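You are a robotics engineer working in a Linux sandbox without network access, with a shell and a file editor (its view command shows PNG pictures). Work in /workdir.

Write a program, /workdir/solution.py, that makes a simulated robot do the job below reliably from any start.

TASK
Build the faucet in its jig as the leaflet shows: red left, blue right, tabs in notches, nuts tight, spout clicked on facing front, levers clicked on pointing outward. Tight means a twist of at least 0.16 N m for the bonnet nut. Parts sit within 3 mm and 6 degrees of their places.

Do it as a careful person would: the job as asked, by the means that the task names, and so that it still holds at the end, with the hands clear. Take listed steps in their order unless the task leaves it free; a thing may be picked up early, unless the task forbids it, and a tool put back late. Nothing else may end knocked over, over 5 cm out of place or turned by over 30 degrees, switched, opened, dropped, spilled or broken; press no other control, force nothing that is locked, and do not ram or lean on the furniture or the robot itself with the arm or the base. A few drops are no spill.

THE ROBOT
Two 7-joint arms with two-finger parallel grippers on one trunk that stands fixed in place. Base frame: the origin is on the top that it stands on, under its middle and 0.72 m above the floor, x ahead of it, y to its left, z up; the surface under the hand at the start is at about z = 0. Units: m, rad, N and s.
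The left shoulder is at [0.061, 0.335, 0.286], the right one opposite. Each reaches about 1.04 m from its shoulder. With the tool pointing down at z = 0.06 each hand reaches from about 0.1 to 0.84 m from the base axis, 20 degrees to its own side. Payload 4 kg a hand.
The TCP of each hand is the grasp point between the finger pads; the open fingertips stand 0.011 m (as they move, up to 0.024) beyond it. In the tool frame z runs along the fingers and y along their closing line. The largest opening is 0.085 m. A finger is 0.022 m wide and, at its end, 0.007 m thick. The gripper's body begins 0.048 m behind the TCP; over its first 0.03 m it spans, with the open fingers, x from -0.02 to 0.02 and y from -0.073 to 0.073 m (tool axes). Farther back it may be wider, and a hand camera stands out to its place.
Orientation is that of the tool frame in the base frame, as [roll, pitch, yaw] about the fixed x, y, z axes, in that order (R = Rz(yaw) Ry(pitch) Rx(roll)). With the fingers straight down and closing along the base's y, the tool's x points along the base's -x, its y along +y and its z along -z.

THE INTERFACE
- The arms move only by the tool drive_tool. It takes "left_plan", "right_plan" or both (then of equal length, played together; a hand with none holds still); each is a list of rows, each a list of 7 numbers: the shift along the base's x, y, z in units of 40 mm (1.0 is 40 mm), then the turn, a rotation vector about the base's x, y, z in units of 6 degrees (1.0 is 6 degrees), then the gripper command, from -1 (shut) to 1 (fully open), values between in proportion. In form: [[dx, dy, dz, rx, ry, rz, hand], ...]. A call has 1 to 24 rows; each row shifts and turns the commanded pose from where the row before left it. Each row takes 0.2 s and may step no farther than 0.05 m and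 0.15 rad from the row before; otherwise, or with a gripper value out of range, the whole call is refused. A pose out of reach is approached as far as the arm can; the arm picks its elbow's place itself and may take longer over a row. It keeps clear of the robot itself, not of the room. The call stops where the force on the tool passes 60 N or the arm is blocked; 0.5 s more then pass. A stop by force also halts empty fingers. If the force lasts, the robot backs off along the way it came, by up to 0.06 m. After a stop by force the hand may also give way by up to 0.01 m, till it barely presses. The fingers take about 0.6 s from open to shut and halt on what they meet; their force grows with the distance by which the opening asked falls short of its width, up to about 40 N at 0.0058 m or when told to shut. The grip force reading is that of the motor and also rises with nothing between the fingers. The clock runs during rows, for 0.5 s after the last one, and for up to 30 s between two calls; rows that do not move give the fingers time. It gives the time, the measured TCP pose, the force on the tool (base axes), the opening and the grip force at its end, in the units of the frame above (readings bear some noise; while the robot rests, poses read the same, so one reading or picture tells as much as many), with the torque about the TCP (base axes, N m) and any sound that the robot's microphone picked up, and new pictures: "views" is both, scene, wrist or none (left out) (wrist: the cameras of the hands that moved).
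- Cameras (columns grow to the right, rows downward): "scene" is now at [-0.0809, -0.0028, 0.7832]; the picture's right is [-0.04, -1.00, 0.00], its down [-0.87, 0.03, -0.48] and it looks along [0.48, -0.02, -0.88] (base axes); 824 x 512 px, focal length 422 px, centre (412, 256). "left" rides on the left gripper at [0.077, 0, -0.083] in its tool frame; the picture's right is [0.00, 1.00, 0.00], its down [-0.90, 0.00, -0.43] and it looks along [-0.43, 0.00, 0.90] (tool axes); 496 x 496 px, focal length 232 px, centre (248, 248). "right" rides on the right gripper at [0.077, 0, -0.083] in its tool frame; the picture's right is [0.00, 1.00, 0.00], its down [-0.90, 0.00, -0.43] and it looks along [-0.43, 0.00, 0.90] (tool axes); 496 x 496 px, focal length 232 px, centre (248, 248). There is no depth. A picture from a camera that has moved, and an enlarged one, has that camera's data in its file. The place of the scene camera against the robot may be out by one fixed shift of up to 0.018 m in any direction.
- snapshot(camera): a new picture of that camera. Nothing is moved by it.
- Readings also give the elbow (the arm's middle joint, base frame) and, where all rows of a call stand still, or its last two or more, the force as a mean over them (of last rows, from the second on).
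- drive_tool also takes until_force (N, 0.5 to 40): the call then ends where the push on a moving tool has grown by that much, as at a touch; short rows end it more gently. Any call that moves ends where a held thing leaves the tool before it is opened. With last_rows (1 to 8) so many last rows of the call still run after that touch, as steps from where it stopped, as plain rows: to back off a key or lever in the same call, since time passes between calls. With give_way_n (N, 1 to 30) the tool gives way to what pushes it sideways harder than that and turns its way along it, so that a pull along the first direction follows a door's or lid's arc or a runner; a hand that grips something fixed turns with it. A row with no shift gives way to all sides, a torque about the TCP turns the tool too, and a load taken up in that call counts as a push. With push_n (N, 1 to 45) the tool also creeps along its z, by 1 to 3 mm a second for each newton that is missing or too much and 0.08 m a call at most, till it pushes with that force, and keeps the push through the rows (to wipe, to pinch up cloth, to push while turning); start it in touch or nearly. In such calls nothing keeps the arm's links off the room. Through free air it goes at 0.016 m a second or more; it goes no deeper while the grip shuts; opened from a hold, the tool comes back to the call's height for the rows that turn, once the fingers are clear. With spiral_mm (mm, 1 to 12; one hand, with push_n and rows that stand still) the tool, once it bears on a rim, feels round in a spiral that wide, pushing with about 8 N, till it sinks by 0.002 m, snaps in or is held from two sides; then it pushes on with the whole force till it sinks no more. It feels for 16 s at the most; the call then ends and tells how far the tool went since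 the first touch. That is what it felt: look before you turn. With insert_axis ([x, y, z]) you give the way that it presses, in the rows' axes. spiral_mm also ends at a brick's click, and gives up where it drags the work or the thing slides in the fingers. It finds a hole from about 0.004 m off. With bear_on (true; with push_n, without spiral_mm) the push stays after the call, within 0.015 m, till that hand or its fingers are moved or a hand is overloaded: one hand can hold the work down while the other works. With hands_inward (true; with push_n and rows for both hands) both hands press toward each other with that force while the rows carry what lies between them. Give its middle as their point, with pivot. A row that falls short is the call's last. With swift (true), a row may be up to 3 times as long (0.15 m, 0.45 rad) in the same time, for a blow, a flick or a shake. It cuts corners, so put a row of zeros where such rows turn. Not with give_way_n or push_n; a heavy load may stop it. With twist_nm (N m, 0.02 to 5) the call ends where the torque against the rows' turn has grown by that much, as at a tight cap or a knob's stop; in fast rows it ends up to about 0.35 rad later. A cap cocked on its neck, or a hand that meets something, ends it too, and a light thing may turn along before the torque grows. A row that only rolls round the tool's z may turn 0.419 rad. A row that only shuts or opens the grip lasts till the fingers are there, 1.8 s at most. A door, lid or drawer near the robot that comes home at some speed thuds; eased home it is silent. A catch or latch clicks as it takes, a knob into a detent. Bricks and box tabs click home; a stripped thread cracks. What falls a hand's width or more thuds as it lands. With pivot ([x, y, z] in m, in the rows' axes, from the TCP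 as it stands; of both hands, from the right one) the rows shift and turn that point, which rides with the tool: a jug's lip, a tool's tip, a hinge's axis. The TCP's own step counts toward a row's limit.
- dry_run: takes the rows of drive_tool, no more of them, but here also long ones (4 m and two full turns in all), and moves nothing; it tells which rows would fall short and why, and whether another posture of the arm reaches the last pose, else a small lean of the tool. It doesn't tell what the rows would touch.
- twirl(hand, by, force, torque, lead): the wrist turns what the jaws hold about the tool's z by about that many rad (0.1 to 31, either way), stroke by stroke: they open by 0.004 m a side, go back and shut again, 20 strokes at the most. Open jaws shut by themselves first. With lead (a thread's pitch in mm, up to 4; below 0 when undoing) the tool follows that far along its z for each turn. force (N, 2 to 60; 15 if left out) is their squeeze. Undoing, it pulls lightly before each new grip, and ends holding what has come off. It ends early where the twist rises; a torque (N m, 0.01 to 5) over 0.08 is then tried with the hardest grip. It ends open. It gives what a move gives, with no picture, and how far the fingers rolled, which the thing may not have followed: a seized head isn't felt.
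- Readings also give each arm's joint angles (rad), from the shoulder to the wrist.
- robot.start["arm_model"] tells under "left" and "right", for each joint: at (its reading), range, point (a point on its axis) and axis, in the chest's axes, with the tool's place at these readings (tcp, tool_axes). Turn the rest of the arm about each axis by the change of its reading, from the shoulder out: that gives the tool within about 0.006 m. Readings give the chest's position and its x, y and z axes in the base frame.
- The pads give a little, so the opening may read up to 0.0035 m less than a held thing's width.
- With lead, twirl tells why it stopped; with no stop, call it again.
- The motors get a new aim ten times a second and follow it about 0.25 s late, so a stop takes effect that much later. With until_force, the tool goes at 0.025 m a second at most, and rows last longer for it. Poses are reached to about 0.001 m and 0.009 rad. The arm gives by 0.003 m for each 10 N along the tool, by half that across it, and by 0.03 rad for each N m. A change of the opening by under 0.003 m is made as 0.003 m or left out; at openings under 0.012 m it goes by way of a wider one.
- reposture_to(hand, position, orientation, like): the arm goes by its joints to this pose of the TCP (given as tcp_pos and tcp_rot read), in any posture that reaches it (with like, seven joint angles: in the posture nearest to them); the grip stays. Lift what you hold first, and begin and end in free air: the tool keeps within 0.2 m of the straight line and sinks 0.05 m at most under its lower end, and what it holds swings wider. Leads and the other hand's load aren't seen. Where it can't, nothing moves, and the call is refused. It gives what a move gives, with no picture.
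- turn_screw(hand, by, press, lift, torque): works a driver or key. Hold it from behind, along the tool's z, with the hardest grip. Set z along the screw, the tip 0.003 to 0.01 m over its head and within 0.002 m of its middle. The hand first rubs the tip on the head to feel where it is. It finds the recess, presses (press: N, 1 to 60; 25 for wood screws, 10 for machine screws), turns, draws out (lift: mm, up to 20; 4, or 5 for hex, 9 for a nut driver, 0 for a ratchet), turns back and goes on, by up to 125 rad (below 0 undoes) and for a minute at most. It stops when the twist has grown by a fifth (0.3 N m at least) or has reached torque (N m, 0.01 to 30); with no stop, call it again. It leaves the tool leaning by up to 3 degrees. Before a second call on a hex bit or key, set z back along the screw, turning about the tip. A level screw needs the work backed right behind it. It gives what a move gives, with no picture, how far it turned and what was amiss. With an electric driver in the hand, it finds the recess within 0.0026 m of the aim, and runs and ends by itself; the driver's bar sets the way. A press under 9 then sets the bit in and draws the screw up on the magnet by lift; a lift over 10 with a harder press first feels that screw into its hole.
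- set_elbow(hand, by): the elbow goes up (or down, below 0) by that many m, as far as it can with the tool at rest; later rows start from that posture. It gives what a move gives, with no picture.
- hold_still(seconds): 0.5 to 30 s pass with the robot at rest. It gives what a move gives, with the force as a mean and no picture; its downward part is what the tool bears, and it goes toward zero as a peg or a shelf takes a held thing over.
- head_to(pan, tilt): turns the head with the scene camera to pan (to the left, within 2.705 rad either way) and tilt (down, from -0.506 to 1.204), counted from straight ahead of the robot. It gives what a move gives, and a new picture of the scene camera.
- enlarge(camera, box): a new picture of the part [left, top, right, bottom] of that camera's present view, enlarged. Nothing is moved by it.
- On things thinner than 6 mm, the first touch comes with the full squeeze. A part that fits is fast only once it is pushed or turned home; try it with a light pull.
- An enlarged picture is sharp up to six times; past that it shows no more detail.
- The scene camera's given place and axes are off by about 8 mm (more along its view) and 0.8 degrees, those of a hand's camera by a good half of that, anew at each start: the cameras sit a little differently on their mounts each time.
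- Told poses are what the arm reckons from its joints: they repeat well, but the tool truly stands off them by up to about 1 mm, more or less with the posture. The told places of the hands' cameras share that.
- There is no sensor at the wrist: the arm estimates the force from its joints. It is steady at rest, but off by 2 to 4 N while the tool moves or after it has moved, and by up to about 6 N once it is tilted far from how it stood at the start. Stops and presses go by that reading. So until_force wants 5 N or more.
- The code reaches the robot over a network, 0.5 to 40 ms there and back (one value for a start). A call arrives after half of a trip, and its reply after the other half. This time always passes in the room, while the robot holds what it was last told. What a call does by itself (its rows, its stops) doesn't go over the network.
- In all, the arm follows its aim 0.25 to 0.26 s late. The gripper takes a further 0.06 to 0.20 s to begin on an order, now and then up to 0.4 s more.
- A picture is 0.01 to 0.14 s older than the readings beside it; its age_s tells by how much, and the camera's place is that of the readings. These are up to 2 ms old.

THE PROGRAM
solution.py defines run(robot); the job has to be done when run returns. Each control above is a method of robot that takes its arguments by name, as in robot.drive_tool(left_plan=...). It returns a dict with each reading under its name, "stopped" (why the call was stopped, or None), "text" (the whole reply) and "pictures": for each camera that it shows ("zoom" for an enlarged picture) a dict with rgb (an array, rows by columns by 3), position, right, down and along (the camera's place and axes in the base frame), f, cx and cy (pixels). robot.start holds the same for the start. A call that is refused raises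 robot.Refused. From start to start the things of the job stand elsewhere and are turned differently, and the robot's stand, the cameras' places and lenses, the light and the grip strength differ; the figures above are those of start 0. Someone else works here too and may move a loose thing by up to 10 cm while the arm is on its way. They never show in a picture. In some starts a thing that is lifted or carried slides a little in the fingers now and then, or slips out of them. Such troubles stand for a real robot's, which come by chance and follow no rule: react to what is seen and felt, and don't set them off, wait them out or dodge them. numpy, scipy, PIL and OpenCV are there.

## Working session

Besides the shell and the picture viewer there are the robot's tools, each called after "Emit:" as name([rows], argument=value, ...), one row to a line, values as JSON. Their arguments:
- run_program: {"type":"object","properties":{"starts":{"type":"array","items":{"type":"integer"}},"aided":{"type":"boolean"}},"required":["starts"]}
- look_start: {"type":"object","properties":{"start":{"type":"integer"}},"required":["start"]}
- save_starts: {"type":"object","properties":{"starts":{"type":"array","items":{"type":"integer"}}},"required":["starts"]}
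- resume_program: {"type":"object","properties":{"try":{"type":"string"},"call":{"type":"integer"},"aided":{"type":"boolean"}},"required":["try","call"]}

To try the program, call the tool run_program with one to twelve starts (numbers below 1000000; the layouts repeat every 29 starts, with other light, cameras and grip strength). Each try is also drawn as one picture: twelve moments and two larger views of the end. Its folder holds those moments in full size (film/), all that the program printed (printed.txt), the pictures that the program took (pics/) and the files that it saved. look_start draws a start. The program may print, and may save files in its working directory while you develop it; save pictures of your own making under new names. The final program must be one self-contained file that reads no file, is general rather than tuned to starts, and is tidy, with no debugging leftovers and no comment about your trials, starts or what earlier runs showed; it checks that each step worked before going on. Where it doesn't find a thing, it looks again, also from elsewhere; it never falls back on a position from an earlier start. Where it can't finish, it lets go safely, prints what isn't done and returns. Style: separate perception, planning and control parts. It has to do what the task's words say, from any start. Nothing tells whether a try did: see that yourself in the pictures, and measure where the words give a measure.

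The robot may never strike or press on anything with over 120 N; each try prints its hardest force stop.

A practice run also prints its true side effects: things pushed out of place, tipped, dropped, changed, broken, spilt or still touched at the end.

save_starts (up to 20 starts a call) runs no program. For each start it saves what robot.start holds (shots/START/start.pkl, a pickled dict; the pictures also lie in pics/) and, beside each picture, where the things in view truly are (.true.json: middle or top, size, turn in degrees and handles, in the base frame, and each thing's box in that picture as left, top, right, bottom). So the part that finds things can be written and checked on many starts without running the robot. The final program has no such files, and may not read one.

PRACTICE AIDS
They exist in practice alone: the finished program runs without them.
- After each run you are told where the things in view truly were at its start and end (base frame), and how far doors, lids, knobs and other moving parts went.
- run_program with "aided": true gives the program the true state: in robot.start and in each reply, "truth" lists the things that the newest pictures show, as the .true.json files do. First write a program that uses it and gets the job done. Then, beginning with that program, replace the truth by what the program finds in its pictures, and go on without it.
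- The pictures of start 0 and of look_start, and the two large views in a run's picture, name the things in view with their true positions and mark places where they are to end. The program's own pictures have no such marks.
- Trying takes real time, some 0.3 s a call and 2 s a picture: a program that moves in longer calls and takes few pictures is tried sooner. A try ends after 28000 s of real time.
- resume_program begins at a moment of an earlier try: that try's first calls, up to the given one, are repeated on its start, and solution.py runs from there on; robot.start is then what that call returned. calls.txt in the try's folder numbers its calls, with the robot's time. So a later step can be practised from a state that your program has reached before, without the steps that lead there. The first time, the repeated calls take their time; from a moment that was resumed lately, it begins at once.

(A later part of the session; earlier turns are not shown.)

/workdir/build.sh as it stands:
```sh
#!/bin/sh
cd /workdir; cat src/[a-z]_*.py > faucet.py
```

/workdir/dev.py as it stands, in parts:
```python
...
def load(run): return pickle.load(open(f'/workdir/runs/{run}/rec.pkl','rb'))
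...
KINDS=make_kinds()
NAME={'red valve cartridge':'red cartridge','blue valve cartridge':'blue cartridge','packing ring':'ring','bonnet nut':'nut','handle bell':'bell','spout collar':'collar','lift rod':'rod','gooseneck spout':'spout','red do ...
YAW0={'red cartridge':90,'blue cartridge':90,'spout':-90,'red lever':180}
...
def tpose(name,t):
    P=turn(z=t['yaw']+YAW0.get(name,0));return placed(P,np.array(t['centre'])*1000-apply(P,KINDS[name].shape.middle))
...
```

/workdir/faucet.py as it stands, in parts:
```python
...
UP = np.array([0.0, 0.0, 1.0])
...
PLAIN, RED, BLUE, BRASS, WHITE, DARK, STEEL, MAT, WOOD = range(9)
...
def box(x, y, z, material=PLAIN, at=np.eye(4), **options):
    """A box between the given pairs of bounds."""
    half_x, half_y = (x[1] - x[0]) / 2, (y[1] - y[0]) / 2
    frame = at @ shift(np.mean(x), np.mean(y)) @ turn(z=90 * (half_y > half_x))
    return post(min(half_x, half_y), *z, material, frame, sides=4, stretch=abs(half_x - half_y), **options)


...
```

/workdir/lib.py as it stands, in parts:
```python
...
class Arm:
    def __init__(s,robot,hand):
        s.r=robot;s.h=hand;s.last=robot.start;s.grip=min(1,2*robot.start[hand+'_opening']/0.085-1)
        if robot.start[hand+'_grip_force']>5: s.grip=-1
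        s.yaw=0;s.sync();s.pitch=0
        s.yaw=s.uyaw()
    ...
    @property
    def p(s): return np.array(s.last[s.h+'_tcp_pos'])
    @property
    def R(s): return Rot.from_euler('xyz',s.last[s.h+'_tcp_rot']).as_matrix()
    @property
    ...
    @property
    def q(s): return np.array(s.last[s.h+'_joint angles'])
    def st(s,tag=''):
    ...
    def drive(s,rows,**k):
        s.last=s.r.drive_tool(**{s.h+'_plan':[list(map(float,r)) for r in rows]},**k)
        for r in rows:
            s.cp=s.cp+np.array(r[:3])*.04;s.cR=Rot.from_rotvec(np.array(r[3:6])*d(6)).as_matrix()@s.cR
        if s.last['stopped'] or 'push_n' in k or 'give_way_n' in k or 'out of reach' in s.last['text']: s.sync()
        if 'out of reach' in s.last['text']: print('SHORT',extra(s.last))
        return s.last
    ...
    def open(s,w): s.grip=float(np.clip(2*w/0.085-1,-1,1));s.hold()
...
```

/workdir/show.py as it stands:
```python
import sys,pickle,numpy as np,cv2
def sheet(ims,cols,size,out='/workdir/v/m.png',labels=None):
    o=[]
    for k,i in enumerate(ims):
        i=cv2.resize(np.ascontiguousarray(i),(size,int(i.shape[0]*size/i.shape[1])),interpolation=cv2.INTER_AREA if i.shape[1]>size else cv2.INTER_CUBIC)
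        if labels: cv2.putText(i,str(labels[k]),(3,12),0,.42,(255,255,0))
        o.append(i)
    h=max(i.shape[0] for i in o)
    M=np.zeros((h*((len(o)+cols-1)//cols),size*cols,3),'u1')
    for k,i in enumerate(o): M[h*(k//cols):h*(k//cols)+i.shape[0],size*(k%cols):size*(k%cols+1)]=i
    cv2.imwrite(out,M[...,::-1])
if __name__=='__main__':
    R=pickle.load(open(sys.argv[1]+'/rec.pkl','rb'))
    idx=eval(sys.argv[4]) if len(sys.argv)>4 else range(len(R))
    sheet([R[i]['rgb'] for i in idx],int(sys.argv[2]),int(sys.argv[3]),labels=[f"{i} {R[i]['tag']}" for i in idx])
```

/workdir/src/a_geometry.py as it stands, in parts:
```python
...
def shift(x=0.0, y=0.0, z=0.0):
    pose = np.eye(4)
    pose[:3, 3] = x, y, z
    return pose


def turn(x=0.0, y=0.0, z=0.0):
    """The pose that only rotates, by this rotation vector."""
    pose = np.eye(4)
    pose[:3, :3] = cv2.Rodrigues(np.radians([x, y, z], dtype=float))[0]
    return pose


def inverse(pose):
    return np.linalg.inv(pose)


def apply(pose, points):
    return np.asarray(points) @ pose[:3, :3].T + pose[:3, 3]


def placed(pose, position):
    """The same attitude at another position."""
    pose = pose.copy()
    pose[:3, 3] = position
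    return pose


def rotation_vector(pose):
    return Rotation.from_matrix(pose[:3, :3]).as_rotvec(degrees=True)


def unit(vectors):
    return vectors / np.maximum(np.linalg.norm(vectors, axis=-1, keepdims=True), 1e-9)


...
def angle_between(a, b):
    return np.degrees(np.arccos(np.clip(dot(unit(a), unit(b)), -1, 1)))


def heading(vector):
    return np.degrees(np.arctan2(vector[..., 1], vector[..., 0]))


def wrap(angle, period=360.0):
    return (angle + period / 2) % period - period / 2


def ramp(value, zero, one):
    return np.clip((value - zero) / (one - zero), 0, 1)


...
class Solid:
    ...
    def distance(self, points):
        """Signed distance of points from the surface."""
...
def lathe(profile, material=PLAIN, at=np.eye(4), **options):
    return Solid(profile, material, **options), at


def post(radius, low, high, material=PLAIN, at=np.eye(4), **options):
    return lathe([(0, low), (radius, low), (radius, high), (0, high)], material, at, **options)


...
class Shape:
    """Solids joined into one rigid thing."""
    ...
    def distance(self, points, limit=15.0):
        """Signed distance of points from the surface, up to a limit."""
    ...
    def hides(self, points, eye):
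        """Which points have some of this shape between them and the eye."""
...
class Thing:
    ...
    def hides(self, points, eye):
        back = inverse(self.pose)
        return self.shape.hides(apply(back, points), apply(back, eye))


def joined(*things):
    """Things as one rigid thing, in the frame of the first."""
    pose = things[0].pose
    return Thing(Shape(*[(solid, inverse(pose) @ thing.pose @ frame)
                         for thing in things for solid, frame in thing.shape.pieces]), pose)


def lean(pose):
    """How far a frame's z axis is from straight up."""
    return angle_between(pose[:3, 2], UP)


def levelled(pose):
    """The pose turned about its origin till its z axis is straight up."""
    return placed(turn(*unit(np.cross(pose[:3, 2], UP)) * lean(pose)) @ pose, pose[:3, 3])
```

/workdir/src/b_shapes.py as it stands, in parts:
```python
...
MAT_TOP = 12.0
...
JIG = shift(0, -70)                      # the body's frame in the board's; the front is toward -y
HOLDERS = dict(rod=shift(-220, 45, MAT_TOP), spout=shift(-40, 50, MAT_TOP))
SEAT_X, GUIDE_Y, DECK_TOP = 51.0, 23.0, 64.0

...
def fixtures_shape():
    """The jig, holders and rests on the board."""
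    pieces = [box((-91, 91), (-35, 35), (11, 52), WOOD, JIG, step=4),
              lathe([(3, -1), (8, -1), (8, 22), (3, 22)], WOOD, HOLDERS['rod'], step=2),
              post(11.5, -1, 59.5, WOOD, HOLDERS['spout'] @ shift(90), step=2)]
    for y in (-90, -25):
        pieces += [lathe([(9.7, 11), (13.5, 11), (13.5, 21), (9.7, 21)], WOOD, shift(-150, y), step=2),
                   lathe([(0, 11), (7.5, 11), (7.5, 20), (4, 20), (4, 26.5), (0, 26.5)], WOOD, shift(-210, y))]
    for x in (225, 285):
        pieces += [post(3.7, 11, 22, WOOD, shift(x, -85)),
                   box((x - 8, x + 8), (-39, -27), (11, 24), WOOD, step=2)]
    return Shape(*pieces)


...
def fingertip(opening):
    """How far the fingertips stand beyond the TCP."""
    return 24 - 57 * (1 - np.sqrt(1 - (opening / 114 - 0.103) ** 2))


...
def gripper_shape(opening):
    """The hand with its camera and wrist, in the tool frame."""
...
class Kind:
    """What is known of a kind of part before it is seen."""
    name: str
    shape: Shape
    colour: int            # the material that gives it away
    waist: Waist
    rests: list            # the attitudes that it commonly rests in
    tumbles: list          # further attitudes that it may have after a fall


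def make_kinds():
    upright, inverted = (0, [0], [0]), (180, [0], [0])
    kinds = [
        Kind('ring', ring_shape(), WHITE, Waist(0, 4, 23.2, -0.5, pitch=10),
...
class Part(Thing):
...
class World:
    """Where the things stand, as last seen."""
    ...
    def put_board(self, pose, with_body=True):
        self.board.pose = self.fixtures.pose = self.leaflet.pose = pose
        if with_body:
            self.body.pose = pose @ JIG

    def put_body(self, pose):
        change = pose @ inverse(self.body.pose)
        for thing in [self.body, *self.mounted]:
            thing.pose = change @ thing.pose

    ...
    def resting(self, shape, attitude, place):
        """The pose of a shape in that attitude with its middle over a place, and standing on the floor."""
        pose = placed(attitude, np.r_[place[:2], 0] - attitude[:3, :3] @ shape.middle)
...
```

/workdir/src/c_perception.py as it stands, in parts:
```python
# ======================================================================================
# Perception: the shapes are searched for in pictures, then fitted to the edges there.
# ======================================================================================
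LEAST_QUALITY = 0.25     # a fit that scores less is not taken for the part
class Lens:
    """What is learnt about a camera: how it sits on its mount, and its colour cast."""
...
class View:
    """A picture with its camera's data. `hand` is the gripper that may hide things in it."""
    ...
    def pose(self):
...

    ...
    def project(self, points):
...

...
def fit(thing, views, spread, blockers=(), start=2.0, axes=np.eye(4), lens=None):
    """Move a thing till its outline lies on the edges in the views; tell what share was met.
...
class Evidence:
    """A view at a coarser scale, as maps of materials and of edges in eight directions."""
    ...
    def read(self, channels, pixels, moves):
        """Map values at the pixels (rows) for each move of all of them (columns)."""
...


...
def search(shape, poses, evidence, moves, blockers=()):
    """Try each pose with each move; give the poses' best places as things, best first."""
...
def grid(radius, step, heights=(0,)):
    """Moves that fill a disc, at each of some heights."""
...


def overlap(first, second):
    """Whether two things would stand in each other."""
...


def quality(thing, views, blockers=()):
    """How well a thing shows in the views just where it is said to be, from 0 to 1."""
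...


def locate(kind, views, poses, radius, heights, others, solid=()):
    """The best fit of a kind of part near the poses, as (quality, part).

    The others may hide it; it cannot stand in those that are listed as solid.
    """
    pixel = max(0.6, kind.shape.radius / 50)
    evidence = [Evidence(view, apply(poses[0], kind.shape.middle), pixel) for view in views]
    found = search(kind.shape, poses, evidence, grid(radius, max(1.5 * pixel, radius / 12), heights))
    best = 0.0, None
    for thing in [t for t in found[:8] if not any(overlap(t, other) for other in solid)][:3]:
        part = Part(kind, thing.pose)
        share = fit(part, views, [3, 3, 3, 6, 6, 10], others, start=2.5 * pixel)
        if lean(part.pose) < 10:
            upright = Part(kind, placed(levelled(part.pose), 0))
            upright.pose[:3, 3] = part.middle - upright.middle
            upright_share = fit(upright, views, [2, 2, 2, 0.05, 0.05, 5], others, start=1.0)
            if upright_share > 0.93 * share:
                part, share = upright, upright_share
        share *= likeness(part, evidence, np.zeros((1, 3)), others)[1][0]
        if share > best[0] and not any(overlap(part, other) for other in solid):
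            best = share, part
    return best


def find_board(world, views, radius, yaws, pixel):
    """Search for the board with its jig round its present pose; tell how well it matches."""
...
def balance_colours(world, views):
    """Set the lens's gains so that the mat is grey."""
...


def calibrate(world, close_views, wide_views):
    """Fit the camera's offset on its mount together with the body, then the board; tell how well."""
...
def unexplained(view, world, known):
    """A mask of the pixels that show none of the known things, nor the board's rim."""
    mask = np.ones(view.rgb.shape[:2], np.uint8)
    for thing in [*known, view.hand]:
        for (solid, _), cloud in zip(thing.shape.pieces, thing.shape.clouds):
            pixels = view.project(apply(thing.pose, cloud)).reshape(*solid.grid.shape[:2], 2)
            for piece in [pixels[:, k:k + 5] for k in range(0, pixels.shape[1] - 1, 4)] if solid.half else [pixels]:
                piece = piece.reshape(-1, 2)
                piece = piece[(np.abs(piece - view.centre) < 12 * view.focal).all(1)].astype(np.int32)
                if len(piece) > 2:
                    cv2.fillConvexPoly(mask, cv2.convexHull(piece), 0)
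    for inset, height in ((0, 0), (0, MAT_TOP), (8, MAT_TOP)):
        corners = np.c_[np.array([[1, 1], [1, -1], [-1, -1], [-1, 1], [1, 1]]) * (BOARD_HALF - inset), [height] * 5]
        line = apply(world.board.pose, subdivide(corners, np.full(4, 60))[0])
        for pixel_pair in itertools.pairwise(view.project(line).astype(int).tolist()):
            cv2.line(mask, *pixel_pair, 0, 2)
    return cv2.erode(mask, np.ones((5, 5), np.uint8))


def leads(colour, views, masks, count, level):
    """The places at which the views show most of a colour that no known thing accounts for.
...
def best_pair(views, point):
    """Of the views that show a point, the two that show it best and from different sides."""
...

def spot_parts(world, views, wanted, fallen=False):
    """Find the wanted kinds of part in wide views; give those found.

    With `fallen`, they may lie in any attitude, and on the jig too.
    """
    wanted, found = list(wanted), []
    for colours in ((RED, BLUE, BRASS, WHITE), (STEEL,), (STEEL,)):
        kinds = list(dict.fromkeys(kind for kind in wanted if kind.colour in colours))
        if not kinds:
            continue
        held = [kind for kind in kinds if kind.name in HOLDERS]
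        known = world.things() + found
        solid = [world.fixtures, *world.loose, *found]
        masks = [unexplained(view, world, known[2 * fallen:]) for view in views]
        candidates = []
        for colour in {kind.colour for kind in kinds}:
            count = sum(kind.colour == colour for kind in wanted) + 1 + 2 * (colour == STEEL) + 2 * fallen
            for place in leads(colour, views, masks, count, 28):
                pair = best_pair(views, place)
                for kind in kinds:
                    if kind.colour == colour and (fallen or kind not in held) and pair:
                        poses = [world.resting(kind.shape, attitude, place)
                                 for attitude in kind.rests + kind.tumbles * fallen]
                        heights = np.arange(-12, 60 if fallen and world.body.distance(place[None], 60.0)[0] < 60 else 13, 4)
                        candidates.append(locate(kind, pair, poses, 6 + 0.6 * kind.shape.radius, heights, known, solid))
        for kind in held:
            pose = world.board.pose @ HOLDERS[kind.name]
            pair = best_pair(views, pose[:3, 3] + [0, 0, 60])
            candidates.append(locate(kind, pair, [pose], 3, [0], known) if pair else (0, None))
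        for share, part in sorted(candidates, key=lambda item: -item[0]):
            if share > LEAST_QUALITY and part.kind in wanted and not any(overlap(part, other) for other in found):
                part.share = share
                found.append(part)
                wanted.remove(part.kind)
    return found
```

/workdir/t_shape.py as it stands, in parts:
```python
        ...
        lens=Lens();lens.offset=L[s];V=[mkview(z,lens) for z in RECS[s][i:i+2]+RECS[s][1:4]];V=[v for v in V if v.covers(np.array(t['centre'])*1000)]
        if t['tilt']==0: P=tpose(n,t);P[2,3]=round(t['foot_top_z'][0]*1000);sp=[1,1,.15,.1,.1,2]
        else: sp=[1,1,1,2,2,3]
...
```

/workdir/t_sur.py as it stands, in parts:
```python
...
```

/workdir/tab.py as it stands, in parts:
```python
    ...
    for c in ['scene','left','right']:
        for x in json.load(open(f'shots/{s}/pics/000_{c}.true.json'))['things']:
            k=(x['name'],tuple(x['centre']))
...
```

```bash
cd /workdir; python - <<'E'
p='/workdir/src/c_perception.py';s=open(p).read()
a=s.index("            pixels = view.project(apply(thing.pose, cloud)).reshape");b=s.index("    for inset, height in")
s=s[:a]+'''            cloud = apply(thing.pose, cloud).reshape(solid.grid.shape)
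            for piece in [cloud[:, k:k + 5] for k in range(0, cloud.shape[1] - 1, 4)] if solid.half else [cloud]:
                piece = piece[(piece - view.eye) @ view.pose[:3, 2] > 45]
                if len(piece) > 2:
                    cv2.fillConvexPoly(mask, cv2.convexHull(view.project(piece).astype(np.int32)), 0)
'''+s[b:]
open(p,'w').write(s)
E
./build.sh; export OPENBLAS_NUM_THREADS=1; python t_sur.py 0 3 7 10 > /tmp/a & python t_sur.py 11 13 19 24 | grep '^  '; wait; grep '^  ' /tmp/a
```

```text
   11 21.7 ring 0.85; red lever 0.63 [-0.  3.  5. 14. -4.]; nut 0.61; blue lever 0.57 [  1.  -2.   2. -18.  -4.]; nut 0.57; red cartridge 0.53 [-2.  2.  8.  0.  0.]; blue cartridge 0.47; collar 0.73; rod 0.67; bell 0.63; bell 0.61
   8 22.7 nut 0.63 [ 1. -0. -5.  9. -1.]; red lever 0.47 [ 3.  1. -3.  0. 10.]; nut 0.41 [-3. -2.  8.  0. -1.]; red cartridge 0.38; blue cartridge 0.29; rod 0.69; bell 0.41 [-1. -1. -4.  0.  0.]; bell 0.35 [-2.  1. -3.  0.  0.]
   10 15.8 nut 0.63 [ 3. -0. -9. 10.  1.]; red lever 0.61 [ -1.   0. -13.  -6.  -0.]; blue lever 0.59 [-1.  3.  7. 21.  6.]; red cartridge 0.49 [  2.   5. -12.   0.  -1.]; nut 0.45 [-2. -1.  6.  0. -1.]; blue cartridge 0.38 [-1. -5. 12. -2.  0.]; rod 0.72; collar 0.63 [-2.  2.  6.  0.  0.]; bell 0.47; bell 0.38
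   10 23.0 nut 0.69 [-3. -3. -9. 10. -1.]; nut 0.63 [-1. -0. -0.  9. -0.]; red lever 0.60; blue cartridge 0.44; red cartridge 0.39; rod 0.71; collar 0.56; bell 0.50 [-1.  2. -4.  0.  0.]; bell 0.34; spout 0.29
   10 16.2 nut 0.70 [-3. -2. -9. 10. -1.]; nut 0.66 [-2.  1. -8.  9. -0.]; red lever 0.63; red cartridge 0.55; blue cartridge 0.41 [ 3.  2.  9. -3.  0.]; rod 0.76; collar 0.73 [-0. -1.  4.  0.  0.]; bell 0.53; bell 0.40; spout 0.37
   11 18.5 ring 0.86; nut 0.68 [ 3. -1. -9. 11.  0.]; nut 0.68 [ 3. -1. -9. 11.  0.]; red lever 0.63 [-1. -2. -6.  7.  1.]; red cartridge 0.54; blue cartridge 0.42; rod 0.74; collar 0.72; bell 0.53; bell 0.52; spout 0.30
   8 15.6 nut 0.69 [-2.  1. -9.  8. -0.]; nut 0.68 [-2. -1. -6. 10. -0.]; blue cartridge 0.51; red cartridge 0.51; rod 0.75; collar 0.52; bell 0.50; bell 0.37 [ 1. -2. -3. -0.  0.]
   10 17.0 ring 0.90 [-0.  1.  4.  0.  0.]; nut 0.66 [ 3.  3. -9. 13. -1.]; blue lever 0.66 [-0. -1.  6.  0. -0.]; nut 0.63 [ 1. -0. -6.  9. -1.]; red cartridge 0.51 [-3.  2.  7.  0.  0.]; blue cartridge 0.39 [-6.  2. 14. -7.  0.]; rod 0.67; collar 0.62 [-3. -4. 12.  0.  0.]; bell 0.49; bell 0.48
```

```bash
cd /workdir; python - <<'E'
p='/workdir/src/b_shapes.py';s=open(p).read()
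s=s.replace("HOLDERS = dict(rod=shift(-220, 45, MAT_TOP), spout=shift(-40, 50, MAT_TOP))\n",
"""HOLDERS = dict(rod=[shift(-220, 45, MAT_TOP)], spout=[shift(-40, 50, MAT_TOP)],
               ring=[shift(-210, y, 20) for y in (-90, -25)],
               lever=[shift(x, -85, MAT_TOP) @ turn(z=90) for x in (225, 285)])
""")
a=s.index("              lathe([(3, -1)");b=s.index("    return Shape(*pieces)")
s=s[:a]+'''              lathe([(3, -1), (8, -1), (8, 22), (3, 22)], WOOD, HOLDERS['rod'][0], step=2),
              post(11.5, -1, 59.5, WOOD, HOLDERS['spout'][0] @ shift(90), step=2)]
    for at in HOLDERS['ring']:
        pieces += [lathe([(0, -9), (7.5, -9), (7.5, 0), (4, 0), (4, 6.5), (0, 6.5)], WOOD, at),
                   lathe([(9.7, -9), (13.5, -9), (13.5, 1), (9.7, 1)], WOOD, at @ shift(60), step=2)]
    for at in HOLDERS['lever']:
        pieces += [post(3.7, -1, 10, WOOD, at), box((46, 58), (-8, 8), (-1, 12), WOOD, at, step=2)]
'''+s[b:]
s=s.replace('''    tumbles: list          # further attitudes that it may have after a fall
''','''    tumbles: list          # further attitudes that it may have after a fall

    @property
    def holders(self):
        return HOLDERS.get(self.name.split()[-1], [])
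''')
open(p,'w').write(s)
p='/workdir/src/c_perception.py';s=open(p).read()
a=s.index("def spot_parts")
s=s[:a]+'''def spot_parts(world, views, wanted, fallen=False):
    """Find the wanted kinds of part in wide views; give those found.

    The board's holders are looked at first. With `fallen`, the parts may lie in any attitude,
    and on the jig too.
    """
    wanted, found = list(wanted), []

    def accept(candidates, least):
        for share, part in sorted(candidates, key=lambda item: -item[0]):
            if share > least and part.kind in wanted and not any(overlap(part, other) for other in found):
                part.share = share
                found.append(part)
                wanted.remove(part.kind)

    def in_holder(kind, holder):
        pose = world.board.pose @ holder
        pair = best_pair(views, apply(pose, kind.shape.middle))
        share, part = locate(kind, pair, [pose], 2, [0], world.things(), world.loose)
        return (share, part) if part and np.linalg.norm(part.pose[:3, 3] - pose[:3, 3]) < 4 else (0, None)

    def at_lead(kind, place):
        poses = [world.resting(kind.shape, attitude, place) for attitude in kind.rests + kind.tumbles * fallen]
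        on_jig = fallen and world.fixtures.distance(place[None])[0] < 15
        return locate(kind, best_pair(views, place), poses, 6 + 0.6 * kind.shape.radius,
                      np.arange(-12, 65 if on_jig else 13, 4), world.things() + found,
                      [world.fixtures, *world.loose, *found])

    accept([in_holder(kind, holder) for kind in dict.fromkeys(wanted) for holder in kind.holders], 1.2 * LEAST_QUALITY)
    for colours in ((RED, BLUE, BRASS, WHITE), (STEEL,), (STEEL,)):
        kinds = [kind for kind in dict.fromkeys(wanted) if kind.colour in colours]
        known = [thing for thing in world.things() + found if not (fallen and thing is world.fixtures)]
        masks = [unexplained(view, world, known) for view in views] if kinds else []
        candidates = []
        for colour in {kind.colour for kind in kinds}:
            count = sum(kind.colour == colour for kind in wanted) + (colour == STEEL) + 1 + 2 * fallen
            candidates += [at_lead(kind, place) for place in leads(colour, views, masks, count, 28)
                           for kind in kinds if kind.colour == colour]
        accept(candidates, LEAST_QUALITY)
    return found


def refit_body(world, views, but=None):
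    """Fit the body with what is mounted on it, as it can shift a little in the jig."""
    faucet = joined(world.body, *[part for part in world.mounted if part is not but])
    others = [thing for thing in [*world.loose, but] if thing]
    share = fit(faucet, views, [1, 1, 0.1, 0.02, 0.02, 0.7], others, start=1.5)
    world.put_body(faucet.pose)
    return share


def fit_in_hand(part, view):
    """Fit a held part, which may have slid or swung between the pads; tell how well it shows."""
    tool, waist = view.hand.pose, part.kind.waist
    expected = part.pose
    spread = [0.7, 0.3, 1.2, 1.0, 2.5, 1.5]
    fit(part, [view], spread, start=1.2, axes=tool)
    share = quality(part, [view])
    pinch = placed(tool, apply(expected, [0, 0, (waist.tip + waist.high) / 2]))
    poses = [pinch @ turn(y=swing) @ inverse(pinch) @ expected for swing in np.arange(-21, 22, 3.5)]
    moves = np.array(list(itertools.product(np.arange(-3, 3.1, 0.75), [0], np.arange(-9, 15, 0.75)))) @ tool[:3, :3].T
    for slid in search(part.shape, poses, [Evidence(view, part.middle, 0.4)], moves)[:2]:
        fit(slid, [view], [1.5, 0.3, 3, 1.0, 4, 2], start=1.0, axes=tool)
        slid_share = quality(slid, [view]) - 0.04
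        if slid_share > share:
            part.pose, share = slid.pose, slid_share
    return share
'''
s=s.replace('''    pixel = max(0.6, kind.shape.radius / 50)
''','''    if not views:
        return 0.0, None
    pixel = max(0.6, kind.shape.radius / 50)
    heights, depth = (heights, 3) if len(views) > 1 else ([0], 0.5)
''').replace("fit(part, views, [3, 3, 3, 6, 6, 10]","fit(part, views, [3, 3, depth, 6, 6, 10]").replace("[2, 2, 2, 0.05, 0.05, 5]","[2, 2, depth, 0.05, 0.05, 5]")
open(p,'w').write(s)
E
cat > src/d_planning.py <<'E'


# ======================================================================================
# Planning: the leaflet's steps, grasps, viewpoints and routes.
# ======================================================================================

DOWN = np.diag([-1.0, 1.0, -1.0, 1.0])      # the tool with its fingers straight down
BACK_OFF = 45.0                             # the hand comes in from this far along its own axis


@dataclass
class Place:
    """Where a part belongs on the body. Heights count from where it is home."""
    name: str
    kind: str
    home: np.ndarray       # its pose in the body's frame
    period: float          # it may be turned by multiples of this; at will, if 0
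    entry: float           # above this height it is free of what it goes on
    engaged: float         # below this height it has found its way
    push: float            # the force with which the fingers push it on, N
    finish: str = ''       # 'press' home, press till it goes 'click', or 'screw' tight

    def poses(self, world):
        spins = around(round(360 / self.period)) if self.period else around(24)
        return [world.body.pose @ self.home @ turn(z=spin) for spin in spins]

    def error(self, world, pose):
        """How far a pose is off: sideways, in height, leaning, and turned."""
        local = inverse(world.body.pose @ self.home) @ pose
        turned = wrap(heading(levelled(local)[:3, 0]), self.period) if self.period else 0.0
        return np.hypot(*local[:2, 3]), local[2, 3], lean(local), turned

    def nearest(self, world, pose):
        """The home pose that is least turned from a pose."""
        home = world.body.pose @ self.home
        spin = heading(levelled(inverse(home) @ pose)[:3, 0])
        return home @ turn(z=spin - self.error(world, pose)[3])

    def holds(self, world, pose):
        sideways, height, leaning, _ = self.error(world, pose)
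        return sideways < 3.5 and -4 < height < self.engaged + 1.5 and leaning < 12

    def is_met(self, world, pose):
        sideways, height, leaning, turned = self.error(world, pose)
        return sideways < 2.6 and abs(height) < 2.4 and leaning < 6 and abs(turned) < 5.5


def leaflet_steps():
    """The steps in their order; the order within one is free."""
    sides = (('left', 'red', -SEAT_X, 180), ('right', 'blue', SEAT_X, 0))

    def pair(kind, height, *details, spin=lambda outward: 0):
        return [Place(f'{side} {kind.split()[-1]}', kind.format(colour), shift(x, 0, height) @ turn(z=spin(outward)),
                      *details) for side, colour, x, outward in sides]
    return [pair('{} cartridge', DECK_TOP, 180, 26, 15, 18, 'press', spin=lambda outward: 90),
            pair('ring', 90, 0, 34, 4, 6),
            pair('nut', 81, 0, 43, 8.5, 6, 'screw'),
            [Place('collar', 'collar', shift(0, 0, DECK_TOP), 0, 40, 5, 6)],
            pair('bell', DECK_TOP, 0, 60, 4, 6),
            [Place('lift rod', 'rod', shift(0, GUIDE_Y, DECK_TOP), 0, 24, 6, 6)],
            [Place('spout', 'spout', shift(0, 0, 86) @ turn(z=-90), 360, 18, 7, 22, 'click')],
            pair('{} lever', 113.5, 360, 11, 4.5, 12, 'click', spin=lambda outward: outward)]


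def to_state(pose, near):
    """A tool pose as position, swing of its axis from straight down, and twist near a value."""
    swing = unit(np.cross(-UP, pose[:3, 2])) * angle_between(pose[:3, 2], -UP)
    twist = heading((turn(*-swing) @ pose @ DOWN)[:3, 0])
    return np.r_[pose[:3, 3], swing[:2], near + wrap(twist - near)]


def to_pose(state):
    return shift(*state[:3]) @ turn(*state[3:5]) @ turn(z=state[5]) @ DOWN


class Reach:
    """Which tool poses an arm takes with ease."""

    def __init__(self, start, hand):
        model = start['arm_model'][hand]
        joints = np.array(model['point']) * 1000
        self.side = 1 if hand == 'left' else -1
        self.shoulder = joints[1] @ start['chest axes'] + np.array(start['chest position']) * 1000
        self.upper, self.lower = np.linalg.norm(joints[[3, 5]] - joints[[1, 3]], axis=1)
        self.wrist = np.linalg.norm(np.array(model['tcp']) * 1000 - joints[5])

    def arm_line(self, pose):
        return pose[:3, 3] - self.wrist * pose[:3, 2] - self.shoulder

    def state(self, pose, last_joint=0.0):
        """The state of a pose, on the branch of twist that goes with that angle of the last joint."""
        return to_state(pose, heading(self.arm_line(pose)) + self.side * (180 - last_joint))

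    def strain(self, pose):
        """A cost that grows toward the arm's limits; infinite beyond them."""
        line = self.arm_line(pose)
        span = np.linalg.norm(line)
        slack = self.upper + self.lower - 6 - span
        if slack < 0 or span < 255 or pose[2, 2] > -0.4:
            return np.inf
        along = (span ** 2 + self.upper ** 2 - self.lower ** 2) / (2 * span)
        elbow = along * line / span + np.sqrt(self.upper ** 2 - along ** 2) * unit(UP - line * line[2] / span ** 2)
        bend = angle_between(line - elbow, pose[:3, 2])
        roll = abs(self.state(pose)[5] - heading(line) - self.side * 180)
        if bend > 114 or roll > 160:
            return np.inf
        return 2 * ramp(slack, 30, 0) + 2 * ramp(bend, 100, 114) + 2 * ramp(roll, 125, 160) + roll / 400


@functools.cache
def hand_points(opening):
    """Points on the hand, and the extra room that each wants: none at the fingertips."""
    points = gripper_shape(opening).points
    return points, 7 * ramp(-points[:, 2], 10, 130)


def room(things, points, margins=0.0):
    """The least distance of the points from the things, up to 15 mm."""
    return min((thing.distance(points) - margins).clip(None, 15).min() for thing in things)


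def headroom(world, points, margins=0.0):
    return (points[:, 2] - world.floor(points) - margins).min()


def hand_room(world, things, tool, opening):
    """The hand's distance from the things, and from the floor."""
    points, margins = hand_points(round(opening))
    points = apply(tool, points)
    return min(room(things, points, margins * 0.999), 8), headroom(world, points, margins)


def access(world, reach, part, pose, grasp, width):
    """The cost of the hand's coming to, gripping and leaving a part at a pose, and the opening for it."""
    tool = pose @ grasp
    strain = reach.strain(tool) + reach.strain(tool @ shift(z=-BACK_OFF)) / 2
    if strain == np.inf:
        return np.inf, None
    others, itself = world.things(but=part), Thing(part.shape, pose)
    near = [t for t in others if np.linalg.norm(t.middle - tool[:3, 3]) < t.shape.radius + 330]
    shut, floor = hand_room(world, near, tool, width)
    if shut < 0.8 or floor < 0.6 or hand_room(world, [itself], tool, width + 2)[0] < -1.5:
        return np.inf, None
    shut = min(shut, *(hand_room(world, near, shift(z=lift) @ tool, width)[0] for lift in (15, 35)))
    best = 0.0, None
    for gap in (7, 4.5, 3):
        opening = max(width + 2 * gap, 14)
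        gaps = [hand_room(world, near, tool @ shift(z=-back), opening)[0] for back in (0, 10, 24, BACK_OFF)]
        own = hand_room(world, [itself], tool @ shift(z=-8), opening)[0] + 2
        best = max(best, (min(shut, gap + 1, own, *gaps), opening), key=lambda item: item[0])
        if best[0] >= gap - 1.5:
            break
    if best[0] < 0.8:
        return np.inf, None
    tilt = angle_between(tool[:3, 2], -UP)
    return strain + tilt / 40 + 0.35 * max(5 - best[0], 0) ** 2 + 1.5 * max(2 - floor, 0), best[1]


@dataclass
class Grasp:
    pose: np.ndarray       # of the tool, in the part's frame
    width: float
    pitch: float           # between the tool's axis and the part's
    cost: float


def grasps(part):
    """The ways to take a part, best first."""
    waist = part.kind.waist
    level = heading(part.pose[2, :3]) if lean(part.pose) > 8 else 0.0
    spins = waist.spins or level + around(24)
    axis = np.linspace(waist.low, waist.high, 30)
    anchor = min(waist.tip + 10, (max(waist.tip, waist.low) + waist.high) / 2)
    found = []
    for pitch in (0, 10, 20, 30, 40, 50, 60, 75, 90, 105, 120, 135, 150, 180):
        for sign, spin, less in itertools.product((1, -1) if pitch % 180 else (1,), spins, (0, 1.3, 3, 5.5, 8, 10.5)):
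            depth = anchor - waist.tip - less
            pose = shift(z=anchor) @ turn(z=spin) @ turn(y=sign * pitch) @ DOWN
            on_pad = apply(inverse(pose), np.outer(axis, UP))
            covered = np.mean((np.abs(on_pad[:, 0]) < 10.5) & (on_pad[:, 2] < depth - 0.3)) * (waist.high - waist.low)
            wanted = min(waist.high - max(waist.tip, waist.low), 16)
            if covered > 0.45 * wanted and (part.pose @ pose)[2, 2] < -0.4:
                cost = pitch / 25 + 4 * max(1 - covered / wanted, 0) + 0.12 * less
                if len(waist.spins) == 4:
                    cost += 1.5 * waist.spins.index(spin)
                elif 'cartridge' in part.kind.name:
                    cost += abs(wrap(spin, 180)) / 60
                found.append(Grasp(pose @ shift(z=depth - fingertip(waist.width)), waist.width, pitch, cost))
    if 'cartridge' in part.kind.name and lean(part.pose) > 70:
        for sign, roll, swing in itertools.product((1, -1), (0, 10, -10, 20, -20, 30, -30), (6, 3.5)):
            pose = shift(z=30) @ turn(z=level + roll) @ turn(y=90) @ turn(z=90 * sign) @ DOWN
            found.append(Grasp(pose @ shift(z=swing - fingertip(60)), 60, 90, 6 + abs(roll) / 20 - swing / 3))
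    return sorted(found, key=lambda grasp: grasp.cost)


@dataclass
class Transfer:
    grasp: Grasp
    opening: float         # of the fingers on the way in
    goal: np.ndarray       # where the part goes
    release: float         # the opening with which it is let go
    cost: float


def plan_transfer(world, reach, part, options, goals_of, allowed=lambda transfer: True):
    """The cheapest way to take a part with one of the grasps and to put it at one of that grasp's goals.

    goals_of(grasp) lists (cost, pose of the part).
    """
    best, limit = None, np.inf
    for grasp in options:
        if grasp.cost > limit:
            break
        if grasp.cost + reach.strain(part.pose @ grasp.pose) >= limit:
            continue
        goals = sorted(((cost + reach.strain(goal @ grasp.pose), cost, goal) for cost, goal in goals_of(grasp)),
                       key=lambda item: item[0])
        if not goals or grasp.cost + goals[0][0] >= limit:
            continue
        taking, opening = access(world, reach, part, part.pose, grasp.pose, grasp.width)
        for least, cost, goal in goals[:24]:
            if grasp.cost + taking + least >= limit:
                break
            leaving, release = access(world, reach, part, shift(z=2) @ goal, grasp.pose, grasp.width)
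            transfer = Transfer(grasp, opening, goal, release, grasp.cost + taking + cost + leaving)
            if transfer.cost - 0.3 < limit and transfer.cost < np.inf and allowed(transfer):
                best, limit = transfer, transfer.cost - 0.6
    return best


def plan_mounting(world, reach, part, place, allowed=lambda transfer: True):
    options = [grasp for grasp in grasps(part) if grasp.pitch <= part.kind.waist.pitch]
    return plan_transfer(world, reach, part, options, lambda grasp: [(0, pose) for pose in place.poses(world)], allowed)


def free_spots(world, reach, part, count=3):
    """Places on the mat or the table near it with most room round them."""
    spots = apply(world.board.pose, [(x, y, 0) for x in range(-240, 241, 30) for y in (-215, -60, -20, 20, 60)])
    others = [thing.points for thing in world.things(but=part) if thing is not world.leaflet]
    others = np.concatenate(others)[:, :2]
    costs = [-min(np.linalg.norm(others - spot[:2], axis=1).min(), 90)
             + abs(np.linalg.norm(spot[:2] - reach.shoulder[:2]) - 430) / 6 for spot in spots]
    chosen = []
    for spot in spots[np.argsort(costs)]:
        if len(chosen) < count and all(np.linalg.norm(spot - other) > 80 for other in chosen):
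            chosen.append(spot)
    return chosen


def plan_standing(world, reach, part, allowed=lambda transfer: True):
    """Stand a part upright in a free spot."""
    goals = [(rank, world.resting(part.shape, turn(z=spin), spot))
             for rank, spot in enumerate(free_spots(world, reach, part)) for spin in around(12)]
    options = [grasp for grasp in grasps(part) if grasp.pitch <= 60]
    return plan_transfer(world, reach, part, options, lambda grasp: goals, allowed)


def plan_laying(world, reach, part, then, allowed=lambda transfer: True):
    """Lay a part down in a free spot, so that then(part as laid) has a plan."""
    if 70 < lean(part.pose) < 110:
        lying = [placed(part.pose, 0)]
    else:
        lying = [pose for pose in part.kind.tumbles if 80 < lean(pose) < 100][:1]
    goals = [(rank, world.resting(part.shape, turn(z=spin) @ pose, spot))
             for rank, spot in enumerate(free_spots(world, reach, part, 2)) for spin in around(8) for pose in lying]

    @functools.cache
    def onward(index):
        first = part.pose
        part.pose = goals[index][1]
        plan = then()
        part.pose = first
        return plan.cost if plan else np.inf
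    goals = [(cost + onward(index), pose) for index, (cost, pose) in enumerate(goals)]
    return plan_transfer(world, reach, part, grasps(part), lambda grasp: goals, allowed)


def plan_step(world, reach, part, place, allowed=lambda transfer: True):
    """The next move toward a part's place, and whether that move mounts it."""
    direct = plan_mounting(world, reach, part, place, allowed)
    can_stand = part.kind.name not in ('rod', 'spout')
    if direct and (direct.cost < 9 or not can_stand or hasattr(part, 'staged')):
        return direct, True
    standing = plan_standing(world, reach, part, allowed) if can_stand else None
    if direct and (not standing or direct.cost < standing.cost + 3):
        return direct, True
    if standing and standing.cost < 14:
        return standing, False
    then = functools.partial(plan_standing, world, reach, part) if can_stand else functools.partial(
        plan_mounting, world, reach, part, place)
    laying = plan_laying(world, reach, part, then, allowed)
    return (laying if laying and (not standing or laying.cost < standing.cost + 8) else standing), False


def plan_touch(world, reach, part, point):
    """A pose in which the shut fingers bear on a point from above."""
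    tools = [to_pose([*point + [0, 0, fingertip(0)], 0, 0, twist]) for twist in around(24)]
    costs = [reach.strain(tool) - hand_room(world, world.things(but=part), shift(z=-4) @ tool, 0)[0] for tool in tools]
    return tools[int(np.argmin(costs))]


def plan_views(world, reach, mount, thing, now, radius, count=2, avoid=()):
    """Tool poses from which the hand's camera sees a thing from different sides."""
    target, others = thing.middle, world.things(but=thing)
    facing = apply(thing.pose, thing.shape.points[::max(len(thing.shape.points) // 40, 1)])
    height = max(facing[:, 2].max() + 75, 185)
    tools = np.array([placed(turn(z=twist) @ DOWN, [*target[:2], height] + move)
                      for twist in around(12) for move in grid(240, 48, (0, 60, 120))])
    cameras = tools @ mount
    rays = target - cameras[:, :3, 3]
    local = np.einsum('nij,ni->nj', cameras[:, :3, :3], rays)
    usable = (np.abs(local[:, :2]) + 0.8 * radius < 1.05 * local[:, 2:]).all(1)
    tools, cameras, rays = tools[usable], cameras[usable], rays[usable]
    fixed = np.linalg.norm(rays, axis=1) / 120 + np.abs(angle_between(rays, -UP) - 20) / 15
    chosen, taken = [], [target - eye for eye in avoid]
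    for _ in range(count):
        costs = fixed + np.linalg.norm(tools[:, :3, 3] - now[:3, 3], axis=1) / 400 + angle_between(tools[:, :3, 0], now[:3, 0]) / 120
        for ray in taken:
            costs = costs + 6 * ramp(angle_between(rays, ray), 36, 8)
        best = np.inf, None
        for index in np.argsort(costs):
            if costs[index] > best[0] - 0.3:
                break
            cost = costs[index] + reach.strain(tools[index])
            if cost < best[0] and min(hand_room(world, others + [thing], tools[index], 85)) >= 8:
                hidden = np.any([other.hides(facing, cameras[index, :3, 3])
                                 for other in [*others, Thing(gripper_shape(85), tools[index])]], axis=0)
                best = min(best, (cost + 6 * hidden.mean(), index))
        if best[1] is not None:
            now = tools[best[1]]
            chosen.append(now)
            taken.append(rays[best[1]])
    return chosen


def between(first, second, step, angle):
    """States evenly spaced from one to the other, the first left out."""
    count = max(np.linalg.norm(second[:3] - first[:3]) / step, np.linalg.norm(second[3:] - first[3:]) / angle, 1)
    return np.linspace(first, second, int(np.ceil(count)) + 1)[1:]


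def plan_route(world, reach, start, goal, opening, part=None, in_hand=None):
    """Corners of a free way from one state to another: up, across and down."""
    things = world.things(but=part)

    def clearance(state):
        tool = to_pose(state)
        gaps = list(hand_room(world, things, tool, opening))
        if part:
            points = apply(tool @ in_hand, part.shape.points)
            gaps += [room(things, points), headroom(world, points)]
        return min(gaps)

    def raised(state, height):
        state = np.r_[state[:2], max(state[2], height), state[3:]]
        while np.linalg.norm(reach.arm_line(to_pose(state))) > reach.upper + reach.lower - 4:
            state[:2] -= 4 * unit(reach.arm_line(to_pose(state))[:2])
        return state

    def is_free(corners, wanted):
        for first, second in itertools.pairwise(corners):
            for state in between(first, second, 12, 7):
                least = min(wanted, *(gap - 1 + np.linalg.norm((state - end) * [1, 1, 0.1, 1, 1, 1]) / 12
                                      for gap, end in ends))
                if clearance(state) < least or np.linalg.norm(reach.arm_line(to_pose(state))) < 250:
                    return False
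        return True

    ends = [(clearance(state), state) for state in (start, goal)]
    hub = np.array([reach.shoulder[0] + 290, reach.shoulder[1] * 0.45, 0])
    if np.linalg.norm(goal - start) < 25 and is_free([start, goal], 4):
        return [goal]
    for wanted, lift in itertools.product((7.5, 3), range(0, 240, 30)):
        height = max(start[2], goal[2], 130) + lift
        for via in ([], [raised(np.r_[hub, start[3:]], height), raised(np.r_[hub, goal[3:]], height)]):
            corners = [start, raised(start, height), *via, raised(goal, height), goal]
            if is_free(corners, wanted):
                return [second for first, second in itertools.pairwise(corners) if np.linalg.norm(second - first) > 0.5]
    return None
E
cat > src/e_control.py <<'E'


# ======================================================================================
# Control: moving an arm, and carrying the steps out.
# ======================================================================================

ATTEMPTS = 9               # moves spent on one place before it is given up
NUT_TORQUE = 0.35          # N m; comfortably over what the leaflet calls tight


class Setback(Exception):
    """Something did not go as planned; the step is looked at and tried again."""


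class Arm:
    """One arm with its gripper and camera."""

    def __init__(self, robot, hand, reply):
        self.robot, self.hand = robot, hand
        self.reach, self.lens = Reach(robot.start, hand), Lens()
        self.reply, self.clicks = robot.start, 0
        self.mount = inverse(self.pose) @ View(robot.start['pictures'][hand], self.lens).pose
        self.focal = robot.start['pictures'][hand]['f']
        self.reply = reply
        self.aim, self.command = self.state, 1.0

    @property
    def pose(self):
        pose = shift(*np.multiply(self.reply[self.hand + '_tcp_pos'], 1000))
        pose[:3, :3] = Rotation.from_euler('xyz', self.reply[self.hand + '_tcp_rot']).as_matrix()
        return pose

    @property
    def state(self):
        return self.reach.state(self.pose, np.degrees(self.reply[self.hand + '_joint angles'][6]))

    @property
    def opening(self):
        return self.reply[self.hand + '_opening'] * 1000

    def note(self, reply):
        self.reply = reply
        self.clicks += any(line.startswith('heard') and ('snap' in line or 'click' in line)
                           for line in reply['text'].splitlines())
        return reply['stopped']

    def rows(self, states):
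        poses = [to_pose(state) for state in [self.aim, *states]]
        return [[*map(float, np.r_[(second - first)[:3, 3] / 40, rotation_vector(second @ inverse(first)) / 6]),
                 self.command] for first, second in itertools.pairwise(poses)]

    def drive(self, states, **options):
        """Pass through the states; give the reason if the arm was stopped."""
        for first in range(0, len(states), 24):
            chunk = states[first:first + 24]
            stopped = self.note(self.robot.drive_tool(**{self.hand + '_plan': self.rows(chunk)}, **options))
            self.aim = chunk[-1]
            if stopped or 'push_n' in options or 'out of reach' in self.reply['text']:
                self.aim = to_state(self.pose, self.aim[5] if not stopped else self.state[5])
                return stopped
        return None

    def move(self, pose, step=20.0, **options):
        """Go straight to a nearby pose."""
        return self.drive(between(self.aim, to_state(pose, self.aim[5]), step, 6), **options)

    def follow(self, corners):
        """Go along a route, gently off and on at each corner."""
        for corner in corners:
            states = between(self.aim, corner, 38, 7.5)
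            if len(states) > 2:
                states = [(self.aim + states[0]) / 2, *states[:-1], (states[-2] + corner) / 2, corner]
            stopped = self.drive(states)
            if stopped:
                return stopped
        for _ in range(4):
            if np.linalg.norm(self.pose[:3, 3] - self.aim[:3]) < 2:
                break
            before = self.pose[:3, 3]
            self.drive([self.aim])
            if np.linalg.norm(self.pose[:3, 3] - before) < 0.5:
                self.aim = self.state
        return None

    def settle(self, pose, point):
        """Bring the tool to a pose so that a point of its frame is just where it should be."""
        for gain in (1.0, 0.7, 0.6, 0.5):
            miss = apply(pose, point) - apply(self.pose, point)
            twist = rotation_vector(pose @ inverse(self.pose))
            if np.linalg.norm(miss * [1, 1, 0.4]) < 0.3 and np.linalg.norm(twist) < 0.6:
                break
            pivot = apply(self.pose, point)
            twist *= np.linalg.norm(twist) > 0.6
            stopped = self.move(shift(*(pivot + gain * miss)) @ turn(*gain * twist) @ shift(*-pivot) @ to_pose(self.aim))
            if stopped:
                return stopped
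        return None

    def advance(self, vector, force, step=5.0):
        """Shift the tool till the push on it has grown by a force; give the reason if it was stopped."""
        return self.move(shift(*vector) @ to_pose(self.aim), step, until_force=force)

    def lean_on(self, direction, force, rows=6, **options):
        """Keep the tool pushing in a direction for a while."""
        return self.drive([self.aim] * rows, push_n=force, insert_axis=[float(c) for c in direction], **options)

    def grip(self, opening):
        self.command = float(np.clip(opening / 42.5 - 1, -1, 1))
        return self.drive([self.aim])

    def can_follow(self, poses):
        """Ask the robot whether the arm gets through these poses."""
        states = [self.aim, *[self.reach.state(pose) for pose in poses]]
        states = [state for pair in itertools.pairwise(states) for state in between(*pair, 250, 60)]
        try:
            return 'fall short' not in self.robot.dry_run(**{self.hand + '_plan': self.rows(states[:24])})['text']
        except self.robot.Refused:
            return True

    def twirl(self, **options):
        stopped = self.note(self.robot.twirl(hand=self.hand, **options))
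        self.aim, self.command = self.state, float(np.clip(self.opening / 42.5 - 1, -1, 1))
        return stopped

    def look(self, point, radius):
        """An enlarged picture of the room round a point."""
        local = apply(inverse(self.pose @ self.mount @ self.lens.offset), point)
        half = int(np.clip(self.focal * radius / local[2], 25, 247))
        left, top = np.clip(248 + self.focal * local[:2] / local[2] - half, 0, 496 - 2 * half).astype(int).tolist()
        reply = self.robot.enlarge(camera=self.hand, box=[left, top, left + 2 * half, top + 2 * half])
        return View(reply['pictures']['zoom'], self.lens, Thing(gripper_shape(round(self.opening)), self.pose))


class Builder:
    """Carries out the leaflet's steps with one arm, while the other stays out of the way."""

    def __init__(self, robot):
        self.robot, self.world, self.kinds = robot, World(), make_kinds()
        self.steps = leaflet_steps()
        self.todo = [place for step in self.steps for place in step]
        self.arm = self.held = self.in_hand = None
        self.filled = {}

    # ---- moving ----------------------------------------------------------------------

    def check(self, stopped, what):
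        if self.held and (stopped and 'left the tool' in stopped or self.arm.opening < self.width - 5):
            self.held.pose, self.held = self.arm.pose @ self.in_hand, None
            raise Setback('the part slipped out of the fingers')
        if stopped:
            raise Setback(f'{what}: {stopped}')

    def travel(self, pose):
        arm = self.arm
        route = plan_route(self.world, arm.reach, arm.aim, arm.reach.state(pose), arm.opening, self.held, self.in_hand)
        if route is None:
            raise Setback('there is no free way for the hand')
        self.check(arm.follow(route), 'the hand was stopped on its way')

    def withdraw(self, opening):
        """Let go, and draw the fingers back the way they point."""
        if self.held:
            self.held.pose, self.held = self.arm.pose @ self.in_hand, None
        self.arm.grip(opening)
        self.arm.move(to_pose(self.arm.aim) @ shift(z=-BACK_OFF), 12)

    # ---- looking ---------------------------------------------------------------------

    def park(self, arm):
        """Lift a hand and take it out to its own side."""
        start = arm.aim
        height = max(start[2], 400)
        goal = np.array([350, arm.reach.side * 400, height, 0, 0, start[5]])
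        arm.follow([np.r_[start[:2], height, start[3:]], goal])

    def find_kit(self):
        """Find the board with the head's camera, and choose the arm that is in front of the faucet."""
        reply, arms = self.robot.start, []
        for hand in ('left', 'right'):
            arms.append(Arm(self.robot, hand, reply))
            self.park(arms[-1])
            reply = arms[-1].reply
        for pan, tilt in ((0, 1.05), (0.3, 0.95), (-0.3, 0.95), (0, 1.2)):
            view = View(self.robot.head_to(pan=pan, tilt=tilt)['pictures']['scene'], Lens())
            self.world.put_board(shift(420))
            if find_board(self.world, [view], 200, around(60), 4) > 0.3:
                self.arm = arms[0] if self.world.body.pose[1, 1] < 0 else arms[1]
                return
        raise Setback('the board is not in sight')

    def wide_views(self, round_=0):
        """Overlapping pictures of the board and the table round it; each round stands elsewhere."""
        arm, board, views = self.arm, self.world.board.pose, []
        forward, sideways, radius = ((0, 0, 205), (-90, 25, 260), (90, -25, 260))[round_ % 3]
        stops = [(-230, -255), (-140, -195), (-45, -70), (45, 70), (140, 195), (230, 255)]
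        stops.sort(key=lambda stop: apply(board, [stop[0], 0, 0])[0], reverse=bool(arm.pose[0, 3] > board[0, 3]))
        self.arm.grip(85)
        for x, aim in stops:
            tool = board @ shift(x + sideways, forward - 95, 310) @ turn(z=90) @ DOWN
            while arm.reach.strain(tool) == np.inf and tool[2, 3] > 150:
                tool[:3, 3] += 8 * unit(np.r_[arm.reach.shoulder[0] + 300, arm.reach.shoulder[1] / 2, 100] - tool[:3, 3])
            self.travel(tool)
            views.append(arm.look(apply(board, [aim, forward - 105, 0]), radius))
        return views

    def learn_kit(self):
        """Measure the board and the body with the hand's camera, and that camera's own errors."""
        arm, world = self.arm, self.world
        for attempt in range(3):
            wide = self.wide_views(attempt)
            balance_colours(world, wide)
            find_board(world, wide, 45, [-3, 0, 3], 1.5)
            close = []
            for twist, height in ((90, 260), (170, 200), (260, 200), (10, 200)):
                self.travel(world.body.pose @ shift(z=height) @ turn(z=twist) @ DOWN)
                close.append(arm.look(apply(world.body.pose, [0, 0, 85]), 80))
            if calibrate(world, close, wide) > 0.5:
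                world.loose = spot_parts(world, wide, self.missing())
                return
        raise Setback('the faucet body could not be measured')

    def missing(self):
        """The kinds of the parts that are still needed and whose whereabouts are not known."""
        wanted = [self.kinds[place.kind] for place in self.todo if place.name not in self.filled]
        for part in self.world.loose:
            wanted.remove(part.kind)
        return wanted

    def survey(self, kind):
        """Look for the loose parts anew, from elsewhere too till one of that kind is among them."""
        world = self.world
        for round_ in range(3):
            views = self.wide_views(round_)
            earlier, world.loose = world.loose, []
            world.loose = spot_parts(world, views, self.missing())
            if self.missing():
                world.loose += spot_parts(world, views, self.missing(), fallen=True)
            world.loose += [part for part in earlier if part.kind is not kind and self.missing().count(part.kind) == 1
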